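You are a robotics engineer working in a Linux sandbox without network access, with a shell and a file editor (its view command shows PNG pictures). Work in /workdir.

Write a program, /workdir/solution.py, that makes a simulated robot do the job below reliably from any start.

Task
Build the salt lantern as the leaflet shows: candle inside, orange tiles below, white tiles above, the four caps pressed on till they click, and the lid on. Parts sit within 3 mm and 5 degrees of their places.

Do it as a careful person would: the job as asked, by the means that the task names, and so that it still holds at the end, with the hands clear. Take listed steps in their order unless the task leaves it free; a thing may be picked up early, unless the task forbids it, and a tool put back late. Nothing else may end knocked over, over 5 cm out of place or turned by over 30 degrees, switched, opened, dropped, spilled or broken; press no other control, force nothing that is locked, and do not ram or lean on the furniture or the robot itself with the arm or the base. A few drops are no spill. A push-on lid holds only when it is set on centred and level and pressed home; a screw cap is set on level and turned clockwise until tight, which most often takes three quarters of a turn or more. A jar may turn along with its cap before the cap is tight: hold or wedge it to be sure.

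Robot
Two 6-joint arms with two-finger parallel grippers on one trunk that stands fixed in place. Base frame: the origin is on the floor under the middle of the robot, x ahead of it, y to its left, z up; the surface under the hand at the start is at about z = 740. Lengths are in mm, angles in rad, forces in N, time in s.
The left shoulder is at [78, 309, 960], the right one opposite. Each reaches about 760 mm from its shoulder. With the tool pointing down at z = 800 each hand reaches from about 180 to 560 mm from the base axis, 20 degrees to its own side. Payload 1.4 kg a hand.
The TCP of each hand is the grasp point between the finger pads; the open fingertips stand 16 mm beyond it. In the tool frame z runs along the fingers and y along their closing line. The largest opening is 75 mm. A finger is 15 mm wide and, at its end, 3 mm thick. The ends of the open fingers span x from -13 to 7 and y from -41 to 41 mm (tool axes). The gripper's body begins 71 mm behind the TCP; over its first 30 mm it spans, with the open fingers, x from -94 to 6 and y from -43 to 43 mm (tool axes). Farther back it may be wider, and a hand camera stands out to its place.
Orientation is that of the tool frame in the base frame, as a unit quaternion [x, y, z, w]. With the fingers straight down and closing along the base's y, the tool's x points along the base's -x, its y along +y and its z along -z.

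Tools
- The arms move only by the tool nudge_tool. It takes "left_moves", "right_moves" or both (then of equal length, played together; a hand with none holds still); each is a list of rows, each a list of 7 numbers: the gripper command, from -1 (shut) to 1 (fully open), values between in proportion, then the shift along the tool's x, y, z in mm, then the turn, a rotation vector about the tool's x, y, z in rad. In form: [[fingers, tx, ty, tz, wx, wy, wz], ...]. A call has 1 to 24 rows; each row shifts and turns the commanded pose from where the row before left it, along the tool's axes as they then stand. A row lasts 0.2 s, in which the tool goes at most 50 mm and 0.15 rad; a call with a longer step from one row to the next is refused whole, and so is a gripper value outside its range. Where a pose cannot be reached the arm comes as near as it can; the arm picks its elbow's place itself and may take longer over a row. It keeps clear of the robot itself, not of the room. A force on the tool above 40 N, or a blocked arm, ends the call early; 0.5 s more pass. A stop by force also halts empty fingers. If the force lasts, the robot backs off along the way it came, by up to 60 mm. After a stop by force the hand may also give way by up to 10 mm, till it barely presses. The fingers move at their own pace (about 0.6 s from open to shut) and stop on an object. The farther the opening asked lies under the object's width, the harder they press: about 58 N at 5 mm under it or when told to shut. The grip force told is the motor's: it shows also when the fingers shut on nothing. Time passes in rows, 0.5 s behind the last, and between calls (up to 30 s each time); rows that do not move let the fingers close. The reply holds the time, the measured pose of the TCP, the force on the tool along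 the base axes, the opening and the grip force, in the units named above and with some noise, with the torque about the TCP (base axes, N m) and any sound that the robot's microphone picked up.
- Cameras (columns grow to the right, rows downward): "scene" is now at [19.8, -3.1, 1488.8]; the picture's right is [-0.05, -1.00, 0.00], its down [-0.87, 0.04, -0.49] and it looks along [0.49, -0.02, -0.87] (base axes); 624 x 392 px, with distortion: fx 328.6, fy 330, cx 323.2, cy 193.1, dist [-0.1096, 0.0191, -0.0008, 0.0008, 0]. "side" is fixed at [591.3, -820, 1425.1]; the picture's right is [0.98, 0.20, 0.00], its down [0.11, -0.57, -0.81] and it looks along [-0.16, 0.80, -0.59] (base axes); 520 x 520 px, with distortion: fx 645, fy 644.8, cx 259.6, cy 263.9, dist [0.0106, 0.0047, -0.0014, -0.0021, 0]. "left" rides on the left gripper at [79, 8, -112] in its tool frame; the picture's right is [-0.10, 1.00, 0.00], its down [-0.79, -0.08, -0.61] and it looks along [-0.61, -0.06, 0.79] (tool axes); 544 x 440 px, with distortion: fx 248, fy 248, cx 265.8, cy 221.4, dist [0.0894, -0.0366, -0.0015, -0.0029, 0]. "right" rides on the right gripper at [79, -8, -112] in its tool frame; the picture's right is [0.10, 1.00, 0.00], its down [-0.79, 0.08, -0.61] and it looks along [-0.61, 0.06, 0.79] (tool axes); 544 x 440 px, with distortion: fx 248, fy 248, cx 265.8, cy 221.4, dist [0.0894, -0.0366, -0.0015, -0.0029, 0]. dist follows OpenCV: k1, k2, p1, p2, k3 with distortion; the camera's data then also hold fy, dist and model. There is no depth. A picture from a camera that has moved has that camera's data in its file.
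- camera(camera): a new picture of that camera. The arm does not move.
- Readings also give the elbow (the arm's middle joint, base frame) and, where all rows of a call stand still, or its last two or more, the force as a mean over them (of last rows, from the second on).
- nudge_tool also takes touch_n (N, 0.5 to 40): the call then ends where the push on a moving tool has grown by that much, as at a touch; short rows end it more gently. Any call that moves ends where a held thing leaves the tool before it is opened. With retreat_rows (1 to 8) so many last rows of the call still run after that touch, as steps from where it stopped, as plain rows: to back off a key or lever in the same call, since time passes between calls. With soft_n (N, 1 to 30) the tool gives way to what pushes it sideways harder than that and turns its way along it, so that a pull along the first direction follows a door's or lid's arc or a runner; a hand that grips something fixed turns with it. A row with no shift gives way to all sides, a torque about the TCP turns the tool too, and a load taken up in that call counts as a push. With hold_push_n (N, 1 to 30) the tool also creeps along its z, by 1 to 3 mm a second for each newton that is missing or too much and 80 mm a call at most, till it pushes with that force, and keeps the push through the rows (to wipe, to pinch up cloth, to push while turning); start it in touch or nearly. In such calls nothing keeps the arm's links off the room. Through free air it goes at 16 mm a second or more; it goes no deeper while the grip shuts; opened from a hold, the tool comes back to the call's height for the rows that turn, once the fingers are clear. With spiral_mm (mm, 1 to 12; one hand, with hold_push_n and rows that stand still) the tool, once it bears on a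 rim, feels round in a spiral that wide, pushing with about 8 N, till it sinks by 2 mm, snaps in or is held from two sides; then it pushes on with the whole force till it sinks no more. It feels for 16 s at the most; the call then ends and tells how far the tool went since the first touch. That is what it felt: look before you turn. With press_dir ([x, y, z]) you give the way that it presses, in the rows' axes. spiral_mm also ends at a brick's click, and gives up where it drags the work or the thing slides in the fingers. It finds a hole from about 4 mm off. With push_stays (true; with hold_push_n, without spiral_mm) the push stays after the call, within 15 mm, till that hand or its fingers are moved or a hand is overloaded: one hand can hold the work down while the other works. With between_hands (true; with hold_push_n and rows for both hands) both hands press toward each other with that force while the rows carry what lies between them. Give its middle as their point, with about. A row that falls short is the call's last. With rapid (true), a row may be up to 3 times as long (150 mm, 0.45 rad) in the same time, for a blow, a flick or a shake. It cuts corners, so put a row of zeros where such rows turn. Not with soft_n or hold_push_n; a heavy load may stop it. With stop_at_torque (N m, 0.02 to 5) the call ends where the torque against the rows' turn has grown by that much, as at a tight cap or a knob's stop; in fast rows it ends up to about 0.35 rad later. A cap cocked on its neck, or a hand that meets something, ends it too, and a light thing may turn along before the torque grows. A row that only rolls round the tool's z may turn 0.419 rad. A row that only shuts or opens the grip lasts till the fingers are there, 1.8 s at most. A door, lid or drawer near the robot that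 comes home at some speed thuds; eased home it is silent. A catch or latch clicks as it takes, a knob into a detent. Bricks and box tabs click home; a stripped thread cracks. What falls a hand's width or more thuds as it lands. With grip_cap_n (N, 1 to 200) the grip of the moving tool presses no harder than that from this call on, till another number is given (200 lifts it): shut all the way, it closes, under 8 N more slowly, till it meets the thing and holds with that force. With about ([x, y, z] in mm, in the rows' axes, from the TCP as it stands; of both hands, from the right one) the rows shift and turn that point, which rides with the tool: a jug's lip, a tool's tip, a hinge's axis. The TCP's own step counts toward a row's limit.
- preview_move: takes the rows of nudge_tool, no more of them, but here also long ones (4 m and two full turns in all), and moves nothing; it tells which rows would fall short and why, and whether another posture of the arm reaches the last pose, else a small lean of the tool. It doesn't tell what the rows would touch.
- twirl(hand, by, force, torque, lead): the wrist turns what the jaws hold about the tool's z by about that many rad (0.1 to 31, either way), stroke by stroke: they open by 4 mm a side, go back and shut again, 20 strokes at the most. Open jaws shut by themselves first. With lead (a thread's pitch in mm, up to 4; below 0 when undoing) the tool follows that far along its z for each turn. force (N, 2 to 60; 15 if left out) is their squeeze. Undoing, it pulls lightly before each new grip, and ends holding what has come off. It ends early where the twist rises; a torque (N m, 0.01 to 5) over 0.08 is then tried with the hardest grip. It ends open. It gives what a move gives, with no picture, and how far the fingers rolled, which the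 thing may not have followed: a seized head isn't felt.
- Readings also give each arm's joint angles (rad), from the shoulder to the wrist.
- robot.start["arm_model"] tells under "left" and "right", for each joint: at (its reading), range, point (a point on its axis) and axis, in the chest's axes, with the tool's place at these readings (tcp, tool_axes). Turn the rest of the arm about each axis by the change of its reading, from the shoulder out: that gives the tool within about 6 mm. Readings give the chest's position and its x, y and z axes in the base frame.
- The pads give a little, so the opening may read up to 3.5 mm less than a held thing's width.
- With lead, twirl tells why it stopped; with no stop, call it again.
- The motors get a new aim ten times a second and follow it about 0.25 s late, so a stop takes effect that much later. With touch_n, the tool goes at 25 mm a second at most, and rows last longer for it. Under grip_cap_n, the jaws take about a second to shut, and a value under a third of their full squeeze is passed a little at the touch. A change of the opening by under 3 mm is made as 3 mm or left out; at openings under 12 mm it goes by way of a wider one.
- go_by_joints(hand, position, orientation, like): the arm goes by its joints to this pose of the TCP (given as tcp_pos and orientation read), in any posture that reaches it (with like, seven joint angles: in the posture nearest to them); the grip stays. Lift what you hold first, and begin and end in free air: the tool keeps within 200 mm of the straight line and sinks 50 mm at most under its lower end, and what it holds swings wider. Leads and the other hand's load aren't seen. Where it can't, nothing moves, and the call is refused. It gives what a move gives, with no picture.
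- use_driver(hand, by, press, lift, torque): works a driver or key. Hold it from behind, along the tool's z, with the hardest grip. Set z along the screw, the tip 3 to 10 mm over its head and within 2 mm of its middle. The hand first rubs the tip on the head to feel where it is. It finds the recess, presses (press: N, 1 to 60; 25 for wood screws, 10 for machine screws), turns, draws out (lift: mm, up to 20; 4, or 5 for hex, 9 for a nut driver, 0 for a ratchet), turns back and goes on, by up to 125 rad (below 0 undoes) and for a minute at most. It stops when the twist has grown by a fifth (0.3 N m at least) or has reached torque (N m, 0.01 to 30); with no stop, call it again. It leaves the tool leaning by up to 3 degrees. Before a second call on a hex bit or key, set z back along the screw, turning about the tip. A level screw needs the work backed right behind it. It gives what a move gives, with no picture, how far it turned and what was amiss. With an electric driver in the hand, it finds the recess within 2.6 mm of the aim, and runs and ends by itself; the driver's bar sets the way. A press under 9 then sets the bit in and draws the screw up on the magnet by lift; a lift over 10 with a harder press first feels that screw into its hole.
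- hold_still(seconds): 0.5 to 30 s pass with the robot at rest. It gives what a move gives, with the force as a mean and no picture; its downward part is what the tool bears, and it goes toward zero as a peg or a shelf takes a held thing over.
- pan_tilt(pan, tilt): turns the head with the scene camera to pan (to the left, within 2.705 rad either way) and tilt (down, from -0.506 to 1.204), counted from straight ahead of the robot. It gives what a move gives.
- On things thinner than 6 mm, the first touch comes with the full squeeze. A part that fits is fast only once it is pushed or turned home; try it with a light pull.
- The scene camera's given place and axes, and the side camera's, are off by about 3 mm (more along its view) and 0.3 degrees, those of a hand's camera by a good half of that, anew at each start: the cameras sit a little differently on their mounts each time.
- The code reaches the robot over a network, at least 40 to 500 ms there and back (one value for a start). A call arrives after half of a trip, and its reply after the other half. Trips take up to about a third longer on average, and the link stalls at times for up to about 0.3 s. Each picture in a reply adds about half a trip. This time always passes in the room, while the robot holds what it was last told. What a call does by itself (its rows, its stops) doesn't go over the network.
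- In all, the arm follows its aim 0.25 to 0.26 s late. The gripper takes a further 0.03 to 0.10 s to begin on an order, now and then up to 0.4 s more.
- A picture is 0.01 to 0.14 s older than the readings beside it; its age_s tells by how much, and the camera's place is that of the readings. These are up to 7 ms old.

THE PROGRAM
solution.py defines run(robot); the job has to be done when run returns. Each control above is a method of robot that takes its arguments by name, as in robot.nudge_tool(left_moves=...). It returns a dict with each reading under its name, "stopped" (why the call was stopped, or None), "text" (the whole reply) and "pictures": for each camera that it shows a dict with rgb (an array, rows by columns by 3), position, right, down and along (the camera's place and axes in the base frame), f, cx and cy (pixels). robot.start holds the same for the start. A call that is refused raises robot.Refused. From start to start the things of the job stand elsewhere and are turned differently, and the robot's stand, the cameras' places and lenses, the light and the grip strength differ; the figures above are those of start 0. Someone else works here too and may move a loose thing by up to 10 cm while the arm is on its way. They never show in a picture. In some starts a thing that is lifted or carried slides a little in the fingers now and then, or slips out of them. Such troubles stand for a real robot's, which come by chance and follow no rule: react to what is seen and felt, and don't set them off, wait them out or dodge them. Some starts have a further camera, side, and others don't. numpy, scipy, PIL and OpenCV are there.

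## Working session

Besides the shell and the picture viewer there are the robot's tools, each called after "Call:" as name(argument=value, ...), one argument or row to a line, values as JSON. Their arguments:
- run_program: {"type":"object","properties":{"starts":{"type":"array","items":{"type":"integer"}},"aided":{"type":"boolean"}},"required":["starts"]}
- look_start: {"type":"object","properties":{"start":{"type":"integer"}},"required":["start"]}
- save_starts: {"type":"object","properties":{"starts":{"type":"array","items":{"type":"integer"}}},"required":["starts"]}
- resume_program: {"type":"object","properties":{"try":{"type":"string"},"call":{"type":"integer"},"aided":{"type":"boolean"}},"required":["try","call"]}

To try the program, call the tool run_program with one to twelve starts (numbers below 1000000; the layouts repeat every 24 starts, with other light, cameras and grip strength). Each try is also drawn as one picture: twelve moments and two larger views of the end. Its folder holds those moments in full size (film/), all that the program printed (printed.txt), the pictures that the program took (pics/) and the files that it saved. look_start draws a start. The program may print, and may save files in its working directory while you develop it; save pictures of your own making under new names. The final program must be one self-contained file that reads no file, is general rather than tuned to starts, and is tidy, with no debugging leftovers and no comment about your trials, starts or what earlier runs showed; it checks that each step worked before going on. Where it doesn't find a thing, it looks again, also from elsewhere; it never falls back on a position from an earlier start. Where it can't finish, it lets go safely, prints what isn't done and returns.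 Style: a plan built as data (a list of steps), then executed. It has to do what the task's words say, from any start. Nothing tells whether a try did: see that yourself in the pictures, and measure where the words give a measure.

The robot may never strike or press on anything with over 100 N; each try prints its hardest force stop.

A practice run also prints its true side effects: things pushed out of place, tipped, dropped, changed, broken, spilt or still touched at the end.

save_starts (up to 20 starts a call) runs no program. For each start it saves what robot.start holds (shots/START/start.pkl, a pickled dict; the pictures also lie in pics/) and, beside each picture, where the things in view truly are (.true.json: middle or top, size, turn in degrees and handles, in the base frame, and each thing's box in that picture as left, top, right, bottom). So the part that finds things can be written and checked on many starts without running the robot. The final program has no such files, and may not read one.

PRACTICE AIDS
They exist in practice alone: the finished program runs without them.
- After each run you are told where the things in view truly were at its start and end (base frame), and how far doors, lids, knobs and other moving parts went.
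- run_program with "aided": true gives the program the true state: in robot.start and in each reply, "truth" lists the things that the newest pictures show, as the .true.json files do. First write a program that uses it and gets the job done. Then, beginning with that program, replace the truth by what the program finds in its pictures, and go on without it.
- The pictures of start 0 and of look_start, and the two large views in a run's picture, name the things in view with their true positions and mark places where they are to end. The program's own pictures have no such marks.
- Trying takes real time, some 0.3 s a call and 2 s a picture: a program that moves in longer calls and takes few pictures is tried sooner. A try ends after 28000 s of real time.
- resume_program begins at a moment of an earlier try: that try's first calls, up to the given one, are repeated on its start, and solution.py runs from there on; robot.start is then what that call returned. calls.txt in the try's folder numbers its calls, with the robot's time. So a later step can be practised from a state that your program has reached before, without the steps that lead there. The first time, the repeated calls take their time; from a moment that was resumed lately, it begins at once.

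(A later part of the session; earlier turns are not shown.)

```bash
cd /workdir && cat src/j_run.py src/z_dev.py
```

```text
# ---------------------------------------------------------------- the plan

@dataclass(eq=False)
class Step:
    """Parts of one kind go into their seats, which are given in the base's axes."""
    task: str
    kind: str
    seats: list
    play: np.ndarray            # how loosely a part sits there
    guides: tuple = (None, (), 0)   # the kind of part that guides it in, at which of its points, and at how many
    push: float = 0.0           # the most that it is pressed home with, in N
    click: bool = False


def four_seats(x, y, z):
    return [turn(Z, quarter * np.pi / 2) @ shift(x, y, z) for quarter in range(4)]


GROOVES = ("post", ((8.4, 0, POST_LENGTH), (0, 8.4, POST_LENGTH)), 2)
PINS = ("post", ((-2, -2, PIN_TOP),))
TILE_PLAY = spread(0.6, 0.6, 0.1, 0.7, 0.1, 0.6)
PLAN = [
    Step("set the candle into the base", "candle", [shift(z=RECESS_FLOOR)], spread(0.5, 0.5, 0.5, 0.3, 0.3, 1), push=23),
    Step("stand the posts in their sockets", "post", four_seats(-SOCKET, -SOCKET, SOCKET_FLOOR),
         spread(0.45, 0.45, 0.1, 0.15, 0.15, 1.5), push=6),
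    Step("slide the orange tiles in", "orange tile", four_seats(0, SOCKET, BASE_TOP), TILE_PLAY, GROOVES),
    Step("slide the white tiles in", "white tile", four_seats(0, SOCKET, BASE_TOP + TILE_HEIGHT), TILE_PLAY, GROOVES),
    Step("lay the frame on the pins", "frame", [shift(z=FRAME_SEAT)], spread(0.8, 0.8, 0.1, 0.1, 0.1, 0.8), PINS + (4,)),
    Step("press the caps on", "cap", four_seats(PIN, PIN, FRAME_TOP), spread(0.8, 0.8, 0.2, 0.3, 0.3, 1), PINS + (1,),
         push=37, click=True),
    Step("put the lid on", "lid", [shift(z=FRAME_TOP - PLUG_HEIGHT)], spread(0.9, 0.9, 0.1, 0.1, 0.1, 1.2),
         ("frame", ((30, 0, FRAME_HEIGHT), (-30, 0, FRAME_HEIGHT)), 2), push=11),
]
PLAY = {step.kind: step.play for step in PLAN}


def built_in(world, kind):
    return [thing for thing in world.of_kind(kind) if thing.seat is not None]


def empty_seats(world, step):
    return [seat for seat in step.seats
            if all(np.linalg.norm((seat - thing.seat)[:3, 3]) > 1 for thing in built_in(world, step.kind))]


def true_seat(world, step, seat):
    """Where a seat is in the room, given where the parts that guide into it really stand."""
    base, (kind, points, count) = world.base_pose(), step.guides
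    if not kind:
        return base @ seat
    pairs = [(apply(inverse(seat) @ thing.seat, point), apply(inverse(base @ seat) @ world.pose(thing), point))
             for thing in built_in(world, kind) for point in points]
    pairs.sort(key=lambda pair: np.linalg.norm(pair[0][:2]))
    meant, found = (np.array(side)[:, :2] @ (1, 1j) for side in zip(*pairs[:count]))
    offset = (found - meant).mean()
    return base @ seat @ spot(offset.real, offset.imag, 0, np.angle(np.vdot(meant, found - found.mean())) * (count > 1))


def reseat(world):
    """Forgets where within their play the built-in parts stood, since a touch may have moved them."""
    for thing in world.things:
        if thing.seat is not None:
            world.put(thing, thing.seat, PLAY[thing.kind], world.of_kind("base")[0])


def loose(world, kind):
    return [thing for thing in world.of_kind(kind) if thing.seat is None]


def gather(rig, step):
    """Makes sure that a part is known for each empty seat of a step."""
    while len(rig.world.of_kind(step.kind)) < len(step.seats):
        seek(rig, step.kind, [] if step.push else empty_seats(rig.world, step))


def set_aside(rig, move):
    with Carry(rig, move, lambda: move.target) as carry:
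        carry.take()
        carry.lay()


def build_in(rig, step, move):
    """Takes a part to its seat, and sees that it sits there."""
    world = rig.world
    with Carry(rig, move, lambda: true_seat(world, step, move.target)) as carry:
        carry.take()
        carry.insert()
        if step.push:
            carry.press(step.push, step.click)
        carry.release()
    move.thing.seat, move.thing.astray = move.target, False
    reseat(world)
    view = rig.look(move.side, but=[move.thing])
    if not sits(world, view, move.thing) or (move.thing.sought and step.kind == "post"):
        look_closer(rig, move.thing)


def sits(world, view, thing):
    """Whether a picture shows a part in its seat."""
    moved = world.fit_moved(view, thing, spread(1, 1, 3, 1, 1, 1), jumps=[shift(z=up) for up in (0, 7, 14, 24)], doubt=3)
    return moved is not None and mismatch(thing.kind, world.pose(thing), world.base_pose() @ thing.seat) < 3


def look_closer(rig, thing):
    """Settles from several sides whether a part is in its seat."""
    point = apply(rig.world.base_pose() @ thing.seat, thing.shape.centre)
    rig.world.lose(thing)
    found = examine(rig, thing.kind, point, [thing.seat])
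    if not found or found.seat is None:
        raise Trouble(f"the {thing.kind} doesn't sit in its place")


def advance(rig, step):
    """Makes one move toward the end of a step; a part that lies astray goes first."""
    gather(rig, step)
    parts, seats, base = loose(rig.world, step.kind), empty_seats(rig.world, step), rig.world.base_pose()
    astray = [part for part in parts if part.astray]
    in_the_way = any(np.linalg.norm((rig.world.pose(part) - base)[:2, 3]) < 100 for part in astray)
    for first in (astray, [] if in_the_way else parts):
        move = first and direct_move(rig, parts, seats, base, first)
        if move:
            return build_in(rig, step, move)
        for part in first:
            move = detour(rig, part, base @ np.array(seats))
            if move:
                return set_aside(rig, move)
    if parts:
        rig.world.lose((astray + parts)[0])
        raise Trouble(f"no {step.kind} can be taken where it is")


def make_way(rig):
    """Moves aside the caps and the lid, where the lantern would stand in the way of taking them."""
    world = rig.world
    for step in PLAN:
        gather(rig, step)
    lantern = [Obstacle(world.base_pose(), np.array([box(65, 65, 0, FRAME_TOP + 17)]))]
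    built_by_then = [thing for step in PLAN[:-2] for thing in world.of_kind(step.kind)]
    for step in PLAN[-2:]:
        for thing in loose(world, step.kind):
            later = rig.standing(without=built_by_then + loose(world, step.kind)) + lantern
            if rate_grasps(rig, step.kind, world.pose(thing), later)[0].min() > 12:
                move = detour(rig, thing, world.base_pose() @ np.array(step.seats), lantern)
                if move:
                    set_aside(rig, move)


def persist(rig, action, *arguments, tries=6):
    """Does something, and begins it anew, a little differently each time, if it goes wrong."""
    for attempt in range(tries):
        rig.unease = 2.0 * attempt
        try:
            return action(rig, *arguments)
        except (Trouble, rig.robot.Refused) as trouble:
            print(f"Setback: {trouble}.")
    raise Trouble("too many setbacks in a row")


def carry_out(rig, step):
    for _ in range(len(step.seats) + 12):
        if not empty_seats(rig.world, step):
            return
        persist(rig, advance, step)
    raise Trouble("too many moves")


def run(robot):
    rig, to_do = Rig(robot), list(PLAN)
    try:
        persist(rig, survey, tries=2)
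        persist(rig, make_way, tries=3)
        while to_do:
            carry_out(rig, to_do[0])
            print(f"Done: {to_do.pop(0).task}.")
    except Trouble as trouble:
        print(f"Not done ({trouble}): {'; '.join(step.task for step in to_do)}.")
    for side in SIDES:
        with contextlib.suppress(Trouble):
            persist(rig, Rig.park, side, tries=2)


# ================================================================ DEV ONLY
import pickle, time, os, traceback, sys
np.set_printoptions(precision=2, suppress=True, linewidth=220)
DEV = SimpleNamespace(calls=0, n=0, log=[], truth=None, t0=time.time())


def dev_draw(w, v, label=''):
    im = np.ascontiguousarray((255 * (v.rgb[..., ::-1] / 255.) ** .75).astype(np.uint8))
    if w.things:
        s = w.samples(v, w.things)
        if len(s.owner):
            o, c = v.nearest_edges(s.pixels, s.normals, 2)
            for u, a, b, sh in zip(s.pixels, o, c, s.sharp):
                x, y = np.round(u).astype(int)
                im[y, x] = (255, 255, 0) if not sh else (0, 255, 0) if abs(a) < .8 and b > .15 else (0, 0, 255)
    cv2.putText(im, label, (4, 14), 0, 0.5, (0, 255, 255), 1)
    return im


class DevRobot:
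    def __init__(s, robot):
        s.r, s.start, s.Refused = robot, robot.start, robot.Refused

    def __getattr__(s, name):
        def call(**kw):
            dev_flush()
            r = getattr(s.r, name)(**kw)
            DEV.calls += 1
            if name == 'camera':
                DEV.truth = r.get('truth'); dev_truth()
            ex = [l for l in r['text'].split('\n') if not l.startswith(('left_', 'right_', 'chest', 'head', 'clock', 'taken', 'truth')) and 'joints allow' not in l]
            if ex or r['stopped']:
                print('   !!', r['stopped'], ex)
            return r
        return call


DEV.known = []
def dev_truth():
    ts = DEV.truth['things'] if isinstance(DEV.truth, dict) else DEV.truth or []
    json.dump(ts, open('t%03d.json' % DEV.n, 'w'))


import json
LOG = open('log.txt', 'w') if os.path.basename(os.path.dirname(os.getcwd())) == 'runs' else sys.stdout
_print = print
def print(*a, **k):
    _print(*a, file=LOG, flush=True)
    if str(a[0]).startswith(('TROUBLE', 'Not done', 'Setback', 'Done: put the lid')): _print(*a)


def dev_flush():
    if getattr(DEV, 'view', None):
        (w, v, n), DEV.view = DEV.view, None
        cv2.imwrite('v%03d_%s.jpg' % (n, v.name), dev_draw(w, v, '%d call %d' % (n, DEV.calls)), [1, 92])


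_picture = Rig.picture
def picture(self, name, fingers=False):
    DEV.n += 1
    dev_flush(); state = dev_dumps((self.world, self.room))
    v = _picture(self, name, fingers)
    open('w%03d_%03d_%s.pkl' % (DEV.n, DEV.calls, name), 'wb').write(state)
    DEV.view = self.world, v, DEV.n
    return v
Rig.picture = picture

_look = Rig.look
def look(self, name, but=(), fingers=False):
    w = self.world
    t0 = w.tool(name) if name in SIDES else None
    v = _look(self, name, but, fingers)
    e = w.tool(name)[:3, 3] - t0[:3, 3] if name in SIDES else ''
    print('    v%d' % DEV.n, name, 'ok' if v.placed else 'UNPLACED', e, ' '.join('%s%.2f' % (t.kind[:3], t.fit) for t in w.things if t.seen > 15 and t.fit < .6))
    return v
Rig.look = look


def dev_save(rig, name, extra=None):
    state = {k: v for k, v in rig.__dict__.items() if k != 'robot'}
    open(name, 'wb').write(dev_dumps((state, extra, DEV.calls, DEV.n)))


class DevPickler(pickle.Pickler):
    def reducer_override(self, obj):
        if isinstance(obj, Shape):
            for k, v in SHAPES.items():
                if v is obj: return eval, ('__import__("builtins").DEVNS["SHAPES"]["%s"]' % k,)
        if isinstance(obj, type) and obj.__name__ in globals() and globals()[obj.__name__] is obj and obj.__module__ not in ('types',) and not obj.__module__.startswith(('numpy', 'scipy')):
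            return eval, ('__import__("builtins").DEVNS["%s"]' % obj.__name__,)
        return NotImplemented


def dev_dumps(x):
    import io
    f = io.BytesIO(); DevPickler(f).dump(x); return f.getvalue()

import builtins
builtins.DEVNS = globals()


def fm(v):
    return '[' + ' '.join('%.1f' % a for a in np.r_[v[:3], np.array(v[3:]) / DEG]) + ']'


def dev_wrap(owner, name, after=None, before=None):
    old = getattr(owner, name) if not isinstance(owner, dict) else owner[name]
    def new(*a, **k):
        pre = before(*a, **k) if before else None
        r = old(*a, **k)
        if after: after(r, pre, *a, **k)
        return r
    owner.__setitem__(name, new) if isinstance(owner, dict) else setattr(owner, name, new)

def _fm(r, pre, w, view, thing, *a, **k):
    d = to_vector(inverse(pre) @ w.local(thing))
    tr = [t for t in (DEV.truth['things'] if isinstance(DEV.truth, dict) else DEV.truth or []) if thing.kind.split()[-1] in t['name']]
    c = apply(w.pose(thing), thing.shape.centre); tt = ''
    if tr:
        t = min(tr, key=lambda t: np.linalg.norm(t['centre'] - c))
        if np.linalg.norm(t['centre'] - c) < 40: tt = 'TRUE %s tilt %s/%.1f' % (fm(t['centre'] - c), t['tilt'], lean_of(w.pose(thing)) / DEG)
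    st = DEV.trials[0]
    if r is not False and st: tt += ' was %.1f:%.1f' % (st.ayes, st.noes)
    print('      %s%s %s fit %.2f/%d (%s) d%s' % (thing.kind, '(held)' if thing.hand else '', {None: 'LOST', False: 'steady', True: 'MOVED'}[r], thing.fit, thing.seen, DEV.votes, fm(d)), tt)
dev_wrap(World, 'fit_moved', _fm, lambda w, view, thing, *a, **k: (setattr(DEV, 'trials', []), w.local(thing))[1])
DEV.trials = []
dev_wrap(World, 'trial_fit', lambda r, *a: DEV.trials.append(r) if len(DEV.trials) < 3 else 0)

dev_wrap(World, 'note_fit', lambda r, pre, w, t: setattr(DEV, 'votes', '%.1f:%.1f s%.1f' % (t.ayes, t.noes, t.surprise)))
def _creep(r, pre, rig, side, pose, rows, force=(0, 0, 0), calm=True):
    t = rig.world.tool(side); f = getattr(DEV, 'carry', None)
    print('    c%d creep err' % DEV.calls, fm(t[:3, 3] - pose[:3, 3]), 'miss ' + fm(to_vector(inverse(f.aim()) @ f.world.pose(f.thing))) if f and f.thing.hand and f.thing in f.world.things else '', 'F', fm(rig.reply[side + '_ft_force']), force if any(force) else '')
dev_wrap(Rig, 'creep', _creep)
dev_wrap(Rig, 'grip', lambda r, pre, rig, side, o, *a: print('    c%d grip %d -> %.1f, tool moved' % (DEV.calls, o, r), fm(rig.world.tool(side)[:3, 3] - pre)), lambda rig, side, *a: rig.world.tool(side)[:3, 3])
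def _carry(r, pre, c, rig, move, aim):
    DEV.carry = c; DEV.moves += 1; DEV.armed = None
    if DEV.drops.get(c.thing.kind) and not getattr(c.thing, 'astray', 0) and np.linalg.norm((aim() - rig.world.base_pose())[:2, 3]) < 80:
        DEV.armed = DEV.drops[c.thing.kind].pop(0)
    if DEV.drops.get('move ' + c.thing.kind) and np.linalg.norm((aim() - rig.world.base_pose())[:2, 3]) < 80:
        d = DEV.drops['move ' + c.thing.kind].pop(0); print('   FAKE MOVE', d)
        for t in [c.thing] + (rig.world.of_kind('stand') if c.thing.kind == 'frame' else []): t.anchor = shift(*d) @ t.anchor
    f = lambda T: '%.0f head %.0f' % (np.arctan2(-T[2, 0], -T[2, 2]) / DEG, np.arctan2(-T[0, 1], T[1, 1]) / DEG)
    P = rig.world.pose(c.thing)
    print('== take', c.thing.kind, fm(apply(P, c.thing.shape.centre)), move.side, 'tilt', f(P @ move.grasp), 'w%d cost %.1f' % (move.grip.width, move.cost), 'pinch', fm(apply(move.grasp, move.grip.pad)),
          '->', fm(apply(aim(), c.thing.shape.centre)), 'tilt', f(aim() @ move.grasp), 'move', DEV.moves, 't=%.0f' % rig.reply['clock'])
dev_wrap(Carry, '__init__', _carry)
DEV.moves = 0
def _save(rig, step):
    dev_flush(); dev_save(rig, 's%03d.pkl' % DEV.calls); print('## state at call', DEV.calls, step.kind)
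    if DEV.moves >= DEV.cfg.get('parts', 99): raise KeyboardInterrupt
dev_wrap(globals(), 'advance', None, _save)
dev_wrap(Carry, 'give_up', None, lambda c: print('   give_up at call', DEV.calls, sys.exc_info()[1]))
dev_wrap(globals(), 'look_closer', None, lambda rig, t: print('   LOOK CLOSER', t.kind, 'call', DEV.calls))
dev_wrap(Clue, 'suspects', lambda r, pre, c: print('   suspects v%d' % DEV.n, c.kind, [fm(p) for p in r]))
def dev_true(kind, c):
    tr = [t for t in (DEV.truth['things'] if isinstance(DEV.truth, dict) else DEV.truth or []) if kind.split()[-1] in t['name']]
    if not tr: return ''
    t = min(tr, key=lambda t: np.linalg.norm(t['centre'] - c))
    return 'TRUE %s %s tilt %s yaw %s' % (t['name'][:6], fm(t['centre'] - c), t['tilt'], t['yaw'])
def _examined(r, pre, rig, kind, point, seats):
    print('   EXAMINE', kind, fm(point), 'v%d..%d' % (pre + 1, DEV.n), 'seats', len(seats), '->', r and '%s lean %.0f yaw %.0f %s %s' % (
        fm(apply(rig.world.pose(r), r.shape.centre)), lean_of(rig.world.pose(r)) / DEG, yaw_of(rig.world.pose(r)) / DEG,
        'SEATED' if r.seat is not None else '', dev_true(kind, apply(rig.world.pose(r), r.shape.centre))))
dev_wrap(globals(), 'examine', _examined, lambda *a: DEV.n)

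_Rig = Rig.__init__
def _init(self, robot):
    DEV.rig = self; _Rig(self, DevRobot(robot))
Rig.__init__ = _init

# deliberate drops, to practise the recovery: cfg['drops'][start] = {move number: [phase, fraction]}
_sweep = Rig.sweep
def sweep(self, side, waypoints, *a):
    d = 0, getattr(DEV, 'armed', None)
    if d[1] is not None and self.world.held(side):
        DEV.armed = None
        pts = [self.commanded(side)] + list(waypoints)
        L = np.r_[0, np.cumsum([np.linalg.norm(tool_pose(side, p)[:3, 3] - tool_pose(side, q)[:3, 3]) for p, q in zip(pts, pts[1:])])]
        k = int(np.searchsorted(L, d[1] * L[-1])); k = min(max(k, 1), len(pts) - 1)
        mid = pts[k - 1] + (pts[k] - pts[k - 1]) * (d[1] * L[-1] - L[k - 1]) / (L[k] - L[k - 1])
        _sweep(self, side, pts[1:k] + [mid], *a)
        print('   DROP at', fm(self.world.tool(side)[:3, 3]))
        self.grip(side, self.world.arms[side].width + 20, 3); self.grip(side, 0, 3)
        raise Trouble('dropped on purpose')
    _sweep(self, side, waypoints, *a)
Rig.sweep = sweep

_run = run
def run(robot):
    DEV.cfg = DEV_CFG
    DEV.drops = dict(DEV.cfg.get('drops', {}).get(os.getcwd().split('start')[-1].split('_')[0], {}))
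    try: _run(robot)
    except KeyboardInterrupt: pass
    except Exception: print(traceback.format_exc()); print('TROUBLE end', traceback.format_exc().splitlines()[-1])
    try:
        dev_save(DEV.rig, 'x%03d.pkl' % DEV.calls)
        if DEV.cfg.get('parts', 99) < 99:
            for h in SIDES: DEV.rig.park(h)
        DEV.rig.picture('scene')
    except Exception: print(traceback.format_exc())
    dev_flush()
```

```bash
cd /workdir && cat src/d_world.py; cat tmp/t21.py tmp/t22.py tmp/lib.py tmp/summ.py
```

```text
# ---------------------------------------------------------------- the world model

JOINT_OFFSET = np.full(6, 2.0 * DEG)
JOINT_SAG = np.array([0.001, 0.15, 0.25, 0.6, 0.6, 0.6]) * DEG      # for each N m
JOINT_WANDER = np.array([0.15, 0.15, 0.15, 0.2, 0.2, 0.2]) * DEG
WANDER_RANGE = 0.5                                                  # rad of joint travel
MOUNT_ERROR = spread(1.1, 1.1, 2.2, 0.18, 0.18, 0.18)
SCENE_ERROR = spread(3, 3, 4, 0.3, 0.3, 0.3)
CREEP = spread(0.02, 0.02, 0.01, 0.01, 0.01, 0.01)                  # allowed between two pictures
ROBOT_PLATE = (-80, -400, 880), (152, 400, 919)


@dataclass(eq=False)
class Thing:
    kind: str
    shape: Shape
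    anchor: np.ndarray          # its pose in the room, or in the tool's axes while it is held
    state: slice
    hand: str = None
    seat: np.ndarray = None     # its place in the base's axes, once it is built in
    astray: bool = False        # whether it has fallen or lies on its side
    sought: bool = False        # whether it has been missing
    fit: float = 0.0            # the share of its edges that the last picture bore out
    seen: float = 0.0           # how many edge points that picture could show


class World:
    """Kalman filter over the errors of arms and cameras and the poses of the things."""

    def __init__(self):
        self.x, self.cov = np.zeros(0), np.zeros((0, 0))
        self.things, self.spare, self.last_seen = [], [], {}
        self.rng = np.random.default_rng(0)
        self.scene = self.grow(SCENE_ERROR)
        self.arms = {side: SimpleNamespace(
            offset=self.grow(JOINT_OFFSET), sag=self.grow(JOINT_SAG), wander=self.grow(JOINT_WANDER),
            mount=self.grow(MOUNT_ERROR), mounts=[], given_mount=None, q=None,
            looked_at=np.zeros(6), width=0.0)
            for side in SIDES}

    def grow(self, sigmas):
        size = len(self.x)
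        self.x = np.r_[self.x, np.zeros(6)]
        self.cov = np.pad(self.cov, (0, 6))
        self.cov[size:, size:] = np.diag(sigmas ** 2)
        return slice(size, size + 6)

    def columns(self, state, block):
        out = np.zeros((6, len(self.x)))
        out[:, state] = block
        return out

    def rewrite(self, state, rows, noise):
        """Makes six states a linear function of all states, with noise added."""
        change = np.eye(len(self.x))
        change[state] = rows
        self.cov = change @ self.cov @ change.T
        self.cov[state, state] += noise

    def of_kind(self, kind):
        return [thing for thing in self.things if thing.kind == kind]

    def held(self, side):
        return next((thing for thing in self.things if thing.hand == side), None)

    # -- arms and cameras

    def joint_error(self, side, q):
        """Rows that give, from the state, how far the joints truly are from their readings."""
        arm, held = self.arms[side], self.held(side)
        fading = np.exp(-np.linalg.norm(q - arm.looked_at) / WANDER_RANGE)
        torques = gravity_torques(side, q, held.shape.mass if held else 0)
        return (self.columns(arm.offset, np.eye(6)) + self.columns(arm.sag, np.diag(torques))
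                + self.columns(arm.wander, fading * np.eye(6)))

    def true_joints(self, side):
        q = self.arms[side].q
        return q + self.joint_error(side, q) @ self.x

    def tool(self, side):
        return tool_pose(side, self.true_joints(side))

    def tool_motion(self, side):
        return joint_twists(side, self.true_joints(side)) @ self.joint_error(side, self.arms[side].q)

    def mount(self, side):
        return self.arms[side].given_mount @ to_pose(self.x[self.arms[side].mount])

    def camera(self, view):
        if view.name in SIDES:
            return self.tool(view.name) @ self.mount(view.name)
        return view.given @ to_pose(self.x[self.scene])

    def camera_motion(self, view):
        own = adjoint(self.camera(view))
        if view.name in SIDES:
            return self.tool_motion(view.name) + self.columns(self.arms[view.name].mount, own)
        return self.columns(self.scene, own)

    # -- things

    def local(self, thing):
        return thing.anchor @ to_pose(self.x[thing.state])

    def pose(self, thing):
        return self.tool(thing.hand) @ self.local(thing) if thing.hand else self.local(thing)

    def base_pose(self):
        return self.pose(self.of_kind("base")[0])

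    def motion(self, thing):
        own = self.columns(thing.state, adjoint(self.pose(thing)))
        return own + self.tool_motion(thing.hand) if thing.hand else own

    def add(self, kind, pose, sigmas, parent=None, shape=None):
        thing = Thing(kind, shape or SHAPES[kind], pose, self.spare.pop() if self.spare else self.grow(sigmas))
        self.things.append(thing)
        self.put(thing, pose, sigmas, parent)
        return thing

    def forget(self, thing):
        self.things.remove(thing)
        self.spare.append(thing.state)

    def lose(self, thing):
        """Forgets a part, but for where it was last."""
        self.last_seen[thing.kind] = apply(self.pose(thing), thing.shape.centre)
        self.forget(thing)

    def relabel(self, thing, alike):
        """Turns a thing's own axes in a way that leaves its looks the same."""
        thing.anchor, self.x[thing.state] = self.local(thing) @ alike, 0
        self.rewrite(thing.state, self.columns(thing.state, adjoint(inverse(alike))), 0)

    def put(self, thing, pose, sigmas, parent=None):
        """Sets a thing down at a pose, in the room or in the axes of a parent."""
        rows = np.zeros((6, len(self.x)))
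        if parent:
            pose = self.pose(parent) @ pose
            rows = adjoint(inverse(pose)) @ self.motion(parent)
        thing.anchor, thing.hand, self.x[thing.state] = pose, None, 0
        upright = np.kron(np.eye(2), pose[:3, :3].T)
        self.rewrite(thing.state, rows, upright @ np.diag(sigmas ** 2) @ upright.T)

    def loosen(self, thing, sigmas, about=np.eye(4)):
        """Allows that a thing has moved a little, about a frame in its own axes."""
        axes = adjoint(about)
        self.cov[thing.state, thing.state] += axes @ np.diag(sigmas ** 2) @ axes.T

    def take(self, thing, side, pinch, round_one):
        """Hands a thing to the fingers, which centre it; pinch is their frame in its axes."""
        pose, tool = self.pose(thing), self.tool(side)
        rows = adjoint(inverse(pose)) @ (self.motion(thing) - self.tool_motion(side))
        grip = inverse(tool) @ pose @ pinch
        swing = np.cross(grip[:3, 1], (0, 1, 0))
        centred = shift(grip[0, 3], 0, grip[2, 3]) @ to_pose(np.r_[0, 0, 0, swing]) @ shift(*-grip[:3, 3]) @ grip
        thing.anchor, thing.hand, self.x[thing.state] = centred @ inverse(pinch), side, 0
        kept = adjoint(pinch) @ np.diag([1, 0, 1, 0, 1, float(round_one)]) @ adjoint(inverse(pinch))
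        self.rewrite(thing.state, kept @ rows, 0)
        self.loosen(thing, spread(0.3, 0.2, 0.3, 0.4, 0.4, 0.4), pinch)

    def let_go(self, thing):
        pose = self.pose(thing)
        rows = adjoint(inverse(pose)) @ self.motion(thing)
        thing.anchor, thing.hand, self.x[thing.state] = pose, None, 0
        self.rewrite(thing.state, rows, 0)

    # -- pictures

    def view(self, name, picture):
        """Wraps a new picture, and lets the time since the last one tell on the state."""
        view = View(name, picture)
        if name in SIDES:
            arm = self.arms[name]
            mount = inverse(tool_pose(name, arm.q)) @ view.given
            if not arm.mounts or np.linalg.norm(mount[:3, 3] - arm.given_mount[:3, 3]) < 1.2:
                arm.mounts.append(to_vector(mount))
                arm.given_mount = to_pose(np.median(arm.mounts[:25], 0))
            arm.q = joint_angles(name, view.given @ inverse(arm.given_mount))
            fading = min(0.97, np.exp(-np.linalg.norm(arm.q - arm.looked_at) / WANDER_RANGE))
            self.x[arm.wander] *= fading
            self.rewrite(arm.wander, self.columns(arm.wander, fading * np.eye(6)),
                         np.diag(JOINT_WANDER ** 2 * (1 - fading ** 2)))
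            arm.looked_at = arm.q
        for thing in self.things:
            self.loosen(thing, CREEP)
            thing.fit = thing.seen = 0.0
        view.learn_mat(self.camera(view))
        return view

    def blank_robot(self, view):
        """Blanks the robot's own parts out of a picture."""
        to_camera = inverse(self.camera(view))
        for side, arm in self.arms.items():
            parts = [finger[i:i + 2].reshape(-1, 3) for finger in finger_slices(arm.width)
                     for i in range(len(FINGER) - 1)]
            parts.append(box_points((-94, -50, -101), (8, 50, -58), 200))
            if side != view.name:
                parts += [box_points((-86, -42, -260), (-2, 42, -100), 400),
                          box_points((0, -20, -135), (100, 20, -105), 400)]
            for points in (apply(to_camera @ self.tool(side), part) for part in parts):
                if (points[:, 2] > 20).all():
                    view.cover(points, 2)
        if view.name not in SIDES:
            plate = apply(to_camera, box_points(*ROBOT_PLATE, 40))
            view.cover(plate[plate[:, 2] > 20], 1)

    def fit_fingers(self, view):
        """Learns from the fingers' outline how a camera sits on its hand."""
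        fingers = self.add("fingers", np.eye(4), np.full(6, 1e-4), shape=fingers_shape(self.arms[view.name].width))
        fingers.hand = view.name
        self.fit(view, [fingers], 0.3)
        self.forget(fingers)

    def samples(self, view, things):
        camera = self.camera(view)
        models = {thing: (thing.shape, self.pose(thing)) for thing in self.things}
        return edge_samples(view, camera, [models[thing] for thing in things], list(models.values()))

    def pixel_motion(self, view, things, s, root):
        """How each sample's pixel moves with each column of the covariance's root."""
        to_camera, own = adjoint(inverse(self.camera(view))), self.camera_motion(view)
        slopes = np.stack([view.project(s.points + 0.01 * axis) - s.pixels for axis in np.eye(3)], -1) / 0.01
        slopes = np.concatenate([slopes, np.cross(s.points[:, None], slopes)], -1)
        motion = np.zeros((len(s.owner), 2, root.shape[1]))
        for index, thing in enumerate(things):
            mine = s.owner == index
            motion[mine] = slopes[mine] @ (to_camera @ (self.motion(thing) - own) @ root)
        return motion

    def trial_fit(self, view, things):
        """Fits things to a picture and tells how well that went; nothing is kept yet."""
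        start, root = self.x, np.linalg.cholesky(self.cov + 1e-13 * np.eye(len(self.x)))
        change, unit = np.zeros(len(start)), np.eye(len(start))
        try:
            for reach in (0, 3, 2.5, 2):
                s = self.samples(view, things)
                if len(s.owner) < 6:
                    return None
                motion = self.pixel_motion(view, things, s, root)
                if reach:
                    offset, contrast = view.nearest_edges(s.pixels, s.normals, reach)
                    rows, step = np.einsum("ni,nij->nj", s.normals, motion), 0 * change
                    for scale in np.linspace(reach / 2.5, reach / 4, 3):
                        weight = s.weight * contrast / (1 + ((offset - rows @ step) / scale) ** 2) ** 2
                        sureness = unit + rows.T @ (rows * weight[:, None])
                        step = np.linalg.solve(sureness, rows.T @ (weight * offset) - change)
                    change = change + step
                elif (motion ** 2).sum((1, 2)).mean() > 1.5:
                    change = hunt_edges(view, s, motion, self.rng)
                self.x = start + root @ change
        finally:
            self.x = start
        agrees = (abs(offset - rows @ step) < np.where(s.sharp, 0.8, 1.6)) & (contrast > 0.15)
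        agrees &= view.pick(view.colour("mat"), s.pixels + 2.5 * s.normals * s.inward[:, None]) * s.solid < 0.8
        worth = np.where(s.inward != 0, 1, 0.4)
        seen, good = (np.bincount(s.owner, w, len(things)) for w in (worth, worth * agrees))
        return SimpleNamespace(things=things, seen=seen, good=good, share=good.sum() / seen.sum(),
                               ayes=s.vote @ agrees, noes=s.vote @ ~agrees, surprise=np.linalg.norm(change),
                               anchors=[thing.anchor for thing in things], x=start + root @ change,
                               cov=root @ np.linalg.solve(sureness, root.T))

    def note_fit(self, trial):
        for thing, seen, good in zip(trial.things, trial.seen, trial.good):
            thing.seen, thing.fit = seen, good / max(seen, 1)

    def keep_fit(self, trial):
        self.note_fit(trial)
        self.x, self.cov = trial.x, (trial.cov + trial.cov.T) / 2
        for thing, anchor in zip(trial.things, trial.anchors):
            thing.anchor = anchor
        for thing in self.things:
            thing.anchor, self.x[thing.state] = self.local(thing), 0

    def fit(self, view, things, least=0.5):
        """Learns from a picture of things, leaving out those that aren't where they were."""
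        trial = self.trial_fit(view, things) if things else None
        if not trial:
            return False
        self.note_fit(trial)
        steady = [thing for thing in things if thing.seen and thing.fit > 0.35]
        if steady and any(thing.seen > 8 and thing not in steady for thing in things):
            trial = self.trial_fit(view, steady)
        if not trial or trial.share < least:
            return False
        self.keep_fit(trial)
        return True

    def fit_moved(self, view, thing, sigmas, about=np.eye(4), jumps=(np.eye(4),) * 2, doubt=1.5, least=0.45):
        """Fits one thing where it was, and as if it had made one of some jumps, give or take sigmas.

        Returns None if it isn't borne out, else whether it had moved.
        """
        def merit(trial):
            return trial.ayes - trial.noes - 0.03 * trial.surprise ** 2 + doubt * (trial is steady)

        steady, cov, anchor = self.trial_fit(view, [thing]), self.cov.copy(), thing.anchor
        trials = [steady]
        self.loosen(thing, sigmas, about)
        for jump in jumps[:1] if steady and steady.noes < 0.12 * steady.ayes else jumps:
            thing.anchor = anchor @ jump
            trials.append(self.trial_fit(view, [thing]))
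        self.cov, thing.anchor = cov, anchor
        best = max(filter(None, trials), key=merit, default=None)
        if best:
            self.note_fit(best)
        if not best or best.share < least:
            return None
        self.keep_fit(best)
        return best is not steady
from lib import *
o=pickle.load(open('runs/020_start9/probe.pkl','rb'))
D=[(s,P,"robot's body" in t,t) for s,P,t in o if "robot's body" in t or t.startswith('every')]
obs=[Obstacle(np.eye(4),np.array([b],float)) for b in (ROBOT_PLATE,((-100, -370, 900), (120, 370, 1500)))]
F=[]
for s,P,y,t in D:
    sp=hand_spheres(s,75);groups=[sp[:-12],sp[-12:-11],sp[-11:-3],sp[-3:]]
    F.append(np.concatenate([gaps(P[None],g,obs,200)[0] for g in groups]))
F=np.array(F);Y=np.array([d[2] for d in D])
if __name__=='__main__':
  m=F.min(1)
  for lo in range(-40,80,8):
    k=(m>=lo)&(m<lo+8);print(lo,k.sum(),Y[k].sum(),np.bincount(F[k&Y].argmin(1),minlength=8),np.bincount(F[k&~Y].argmin(1),minlength=8))
  for i in np.flatnonzero(Y&(m>20)):
    s,P,y,t=D[i];print(s,P[:3,3],F[i].round(),joint_angles(s,P),apply(P,(86,0,-121)),re.search(r'short by [\d.]+',t)[0])
from t21 import *
from scipy.optimize import least_squares
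P=np.array([d[1] for d in D]);sg=np.array([SIDES[d[0]] for d in D])
short=np.array([float(re.search(r'short by ([\d.]+)',d[3])[1]) if d[2] else 0 for d in D]);two=np.array(['row 1' in d[3] for d in D])
rad=np.array([float(re.search(r'and ([\d.]+) rad',d[3])[1]) if d[2] else 0 for d in D])
P[:,:3,3]+=short[:,None]*np.array([110,0,70])/np.hypot(110,70)
B=Y&~two&(rad<0.02)
print(B.sum(),Y.sum(),np.percentile(rad[Y],[25,50,75,90]))

def sd(p,b):
    q=np.stack([p[...,0]-b[0],abs(p[...,1])-b[1],p[...,2]-b[2]],-1)
    return np.linalg.norm(q.clip(0),axis=-1)+q.max(-1).clip(None,0)
SP={s:hand_spheres(s,75) for s in SIDES}
pts=np.array([apply(p,SP[d[0]][:,:3]) for p,d in zip(P,D)]);R=SP['left'][:,3]
g=sd(pts,(160,450,850))-R
m=g.min(1);a=g.argmin(1)
if __name__=='__main__':
  print(np.histogram(m[B],np.arange(-30,120,6)));print(np.sort(m[~Y])[:30])
  for i in np.flatnonzero(B&(m>16))[:90]:
    s=D[i][0];q=joint_angles(s,P[i]);L=links(s,q)
    print(s[0],P[i][:3,3].round(),'h%.0f t%.0f'%(np.arctan2(-P[i][0,1],P[i][1,1])/DEG,np.arcsin(-P[i][2,0])/DEG),'%.0f'%m[i],q,'w',L[4][:3,3].round(),'j4',L[3][:3,3].round(),'cam',apply(P[i],(86,0,-121)).round(),short[i])
import sys,pickle,time,json,glob
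sys.path.insert(0,'/workdir/tmp')
import types
sol=types.ModuleType('sol');sys.modules['sol']=sol
exec(compile(''.join(open(f).read() for f in sorted(glob.glob('/workdir/src/[a-y]_*.py'))),'sol','exec'),sol.__dict__)
globals().update({k:v for k,v in sol.__dict__.items() if not k.startswith('__')})
from mont import mont
np.set_printoptions(precision=2,suppress=True,linewidth=190)
def rpose(r,h):
    T=shift(*r[h+'_tcp_pos']);T[:3,:3]=Rotation.from_quat(r[h+'_orientation']).as_matrix();return T
def sense(w,r):
    for h in SIDES: w.arms[h].q=joint_angles(h,rpose(r,h));w.arms[h].width=r[h+'_gripper_width']
def newworld(S):
    w=World();sense(w,S)
    for h in SIDES: w.arms[h].given_mount=inverse(rpose(S,h))@View(h,S['pictures'][h]).given
    return w
def draw(w,v,sc=1,label=''):
    im=cv2.resize((255*(v.rgb[...,::-1]/255.)**.75).astype(np.uint8),None,fx=sc,fy=sc,interpolation=cv2.INTER_CUBIC)
    for c in cv2.findContours(cv2.resize(v.clear,None,fx=sc,fy=sc,interpolation=0),cv2.RETR_LIST,cv2.CHAIN_APPROX_NONE)[0]: cv2.polylines(im,[c],True,(255,0,255),1)
    if w.things:
        s=w.samples(v,w.things)
        if len(s.owner):
            o,c=v.nearest_edges(s.pixels,s.normals,2)
            for u,a,b,sh in zip(s.pixels,o,c,s.sharp):
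                x,y=np.round((u+.5)*sc-.5).astype(int);im[y,x]=(255,255,0) if not sh else (0,255,0) if abs(a)<.8 and b>.15 else (0,0,255)
    cv2.putText(im,label,(4,14),0,0.5,(0,255,255),1)
    return im
sol.DEV=types.SimpleNamespace();import builtins;builtins.DEVNS=sol.__dict__
def loadrig(f):
    st,extra,calls,n=pickle.load(open(f,'rb'));r=Rig.__new__(Rig);r.__dict__.update(st);return r,extra
import sys,re
for d in sys.argv[1:]:
    import os
    f=d+'/log.txt' if os.path.exists(d+'/log.txt') else d+'/printed.txt'
    out=[];cur=None
    for l in open(f):
        if l.startswith('== take'):
            m=re.match(r'== take (.*?) \[.*?\] (\w+) tilt (\S+)',l);cur=[m[1].replace(' tile','')[:4]+':'+m[2][0]+m[3],0,''];out.append(cur)
        elif cur and '-1.5)' in l: cur[1]+=1
        elif cur and 'MOVED' in l:
            v=[float(x) for x in re.search(r' d\[(.*?)\]',l)[1].split()]
            big=max(map(abs,v[:3]))>3 or max(map(abs,v[3:]))>4
            cur[2]+=('M' if big else 'm') if 'held' in l else ('N' if big else 'n')
        elif cur and 'LOST' in l: cur[2]+='L'
        elif cur and 'TROUBLE' in l: cur[2]+='<'+l.strip()[8:50]+'>'
    print(d.split('/')[-1],' '.join('%s/%d%s'%tuple(c) for c in out))
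```

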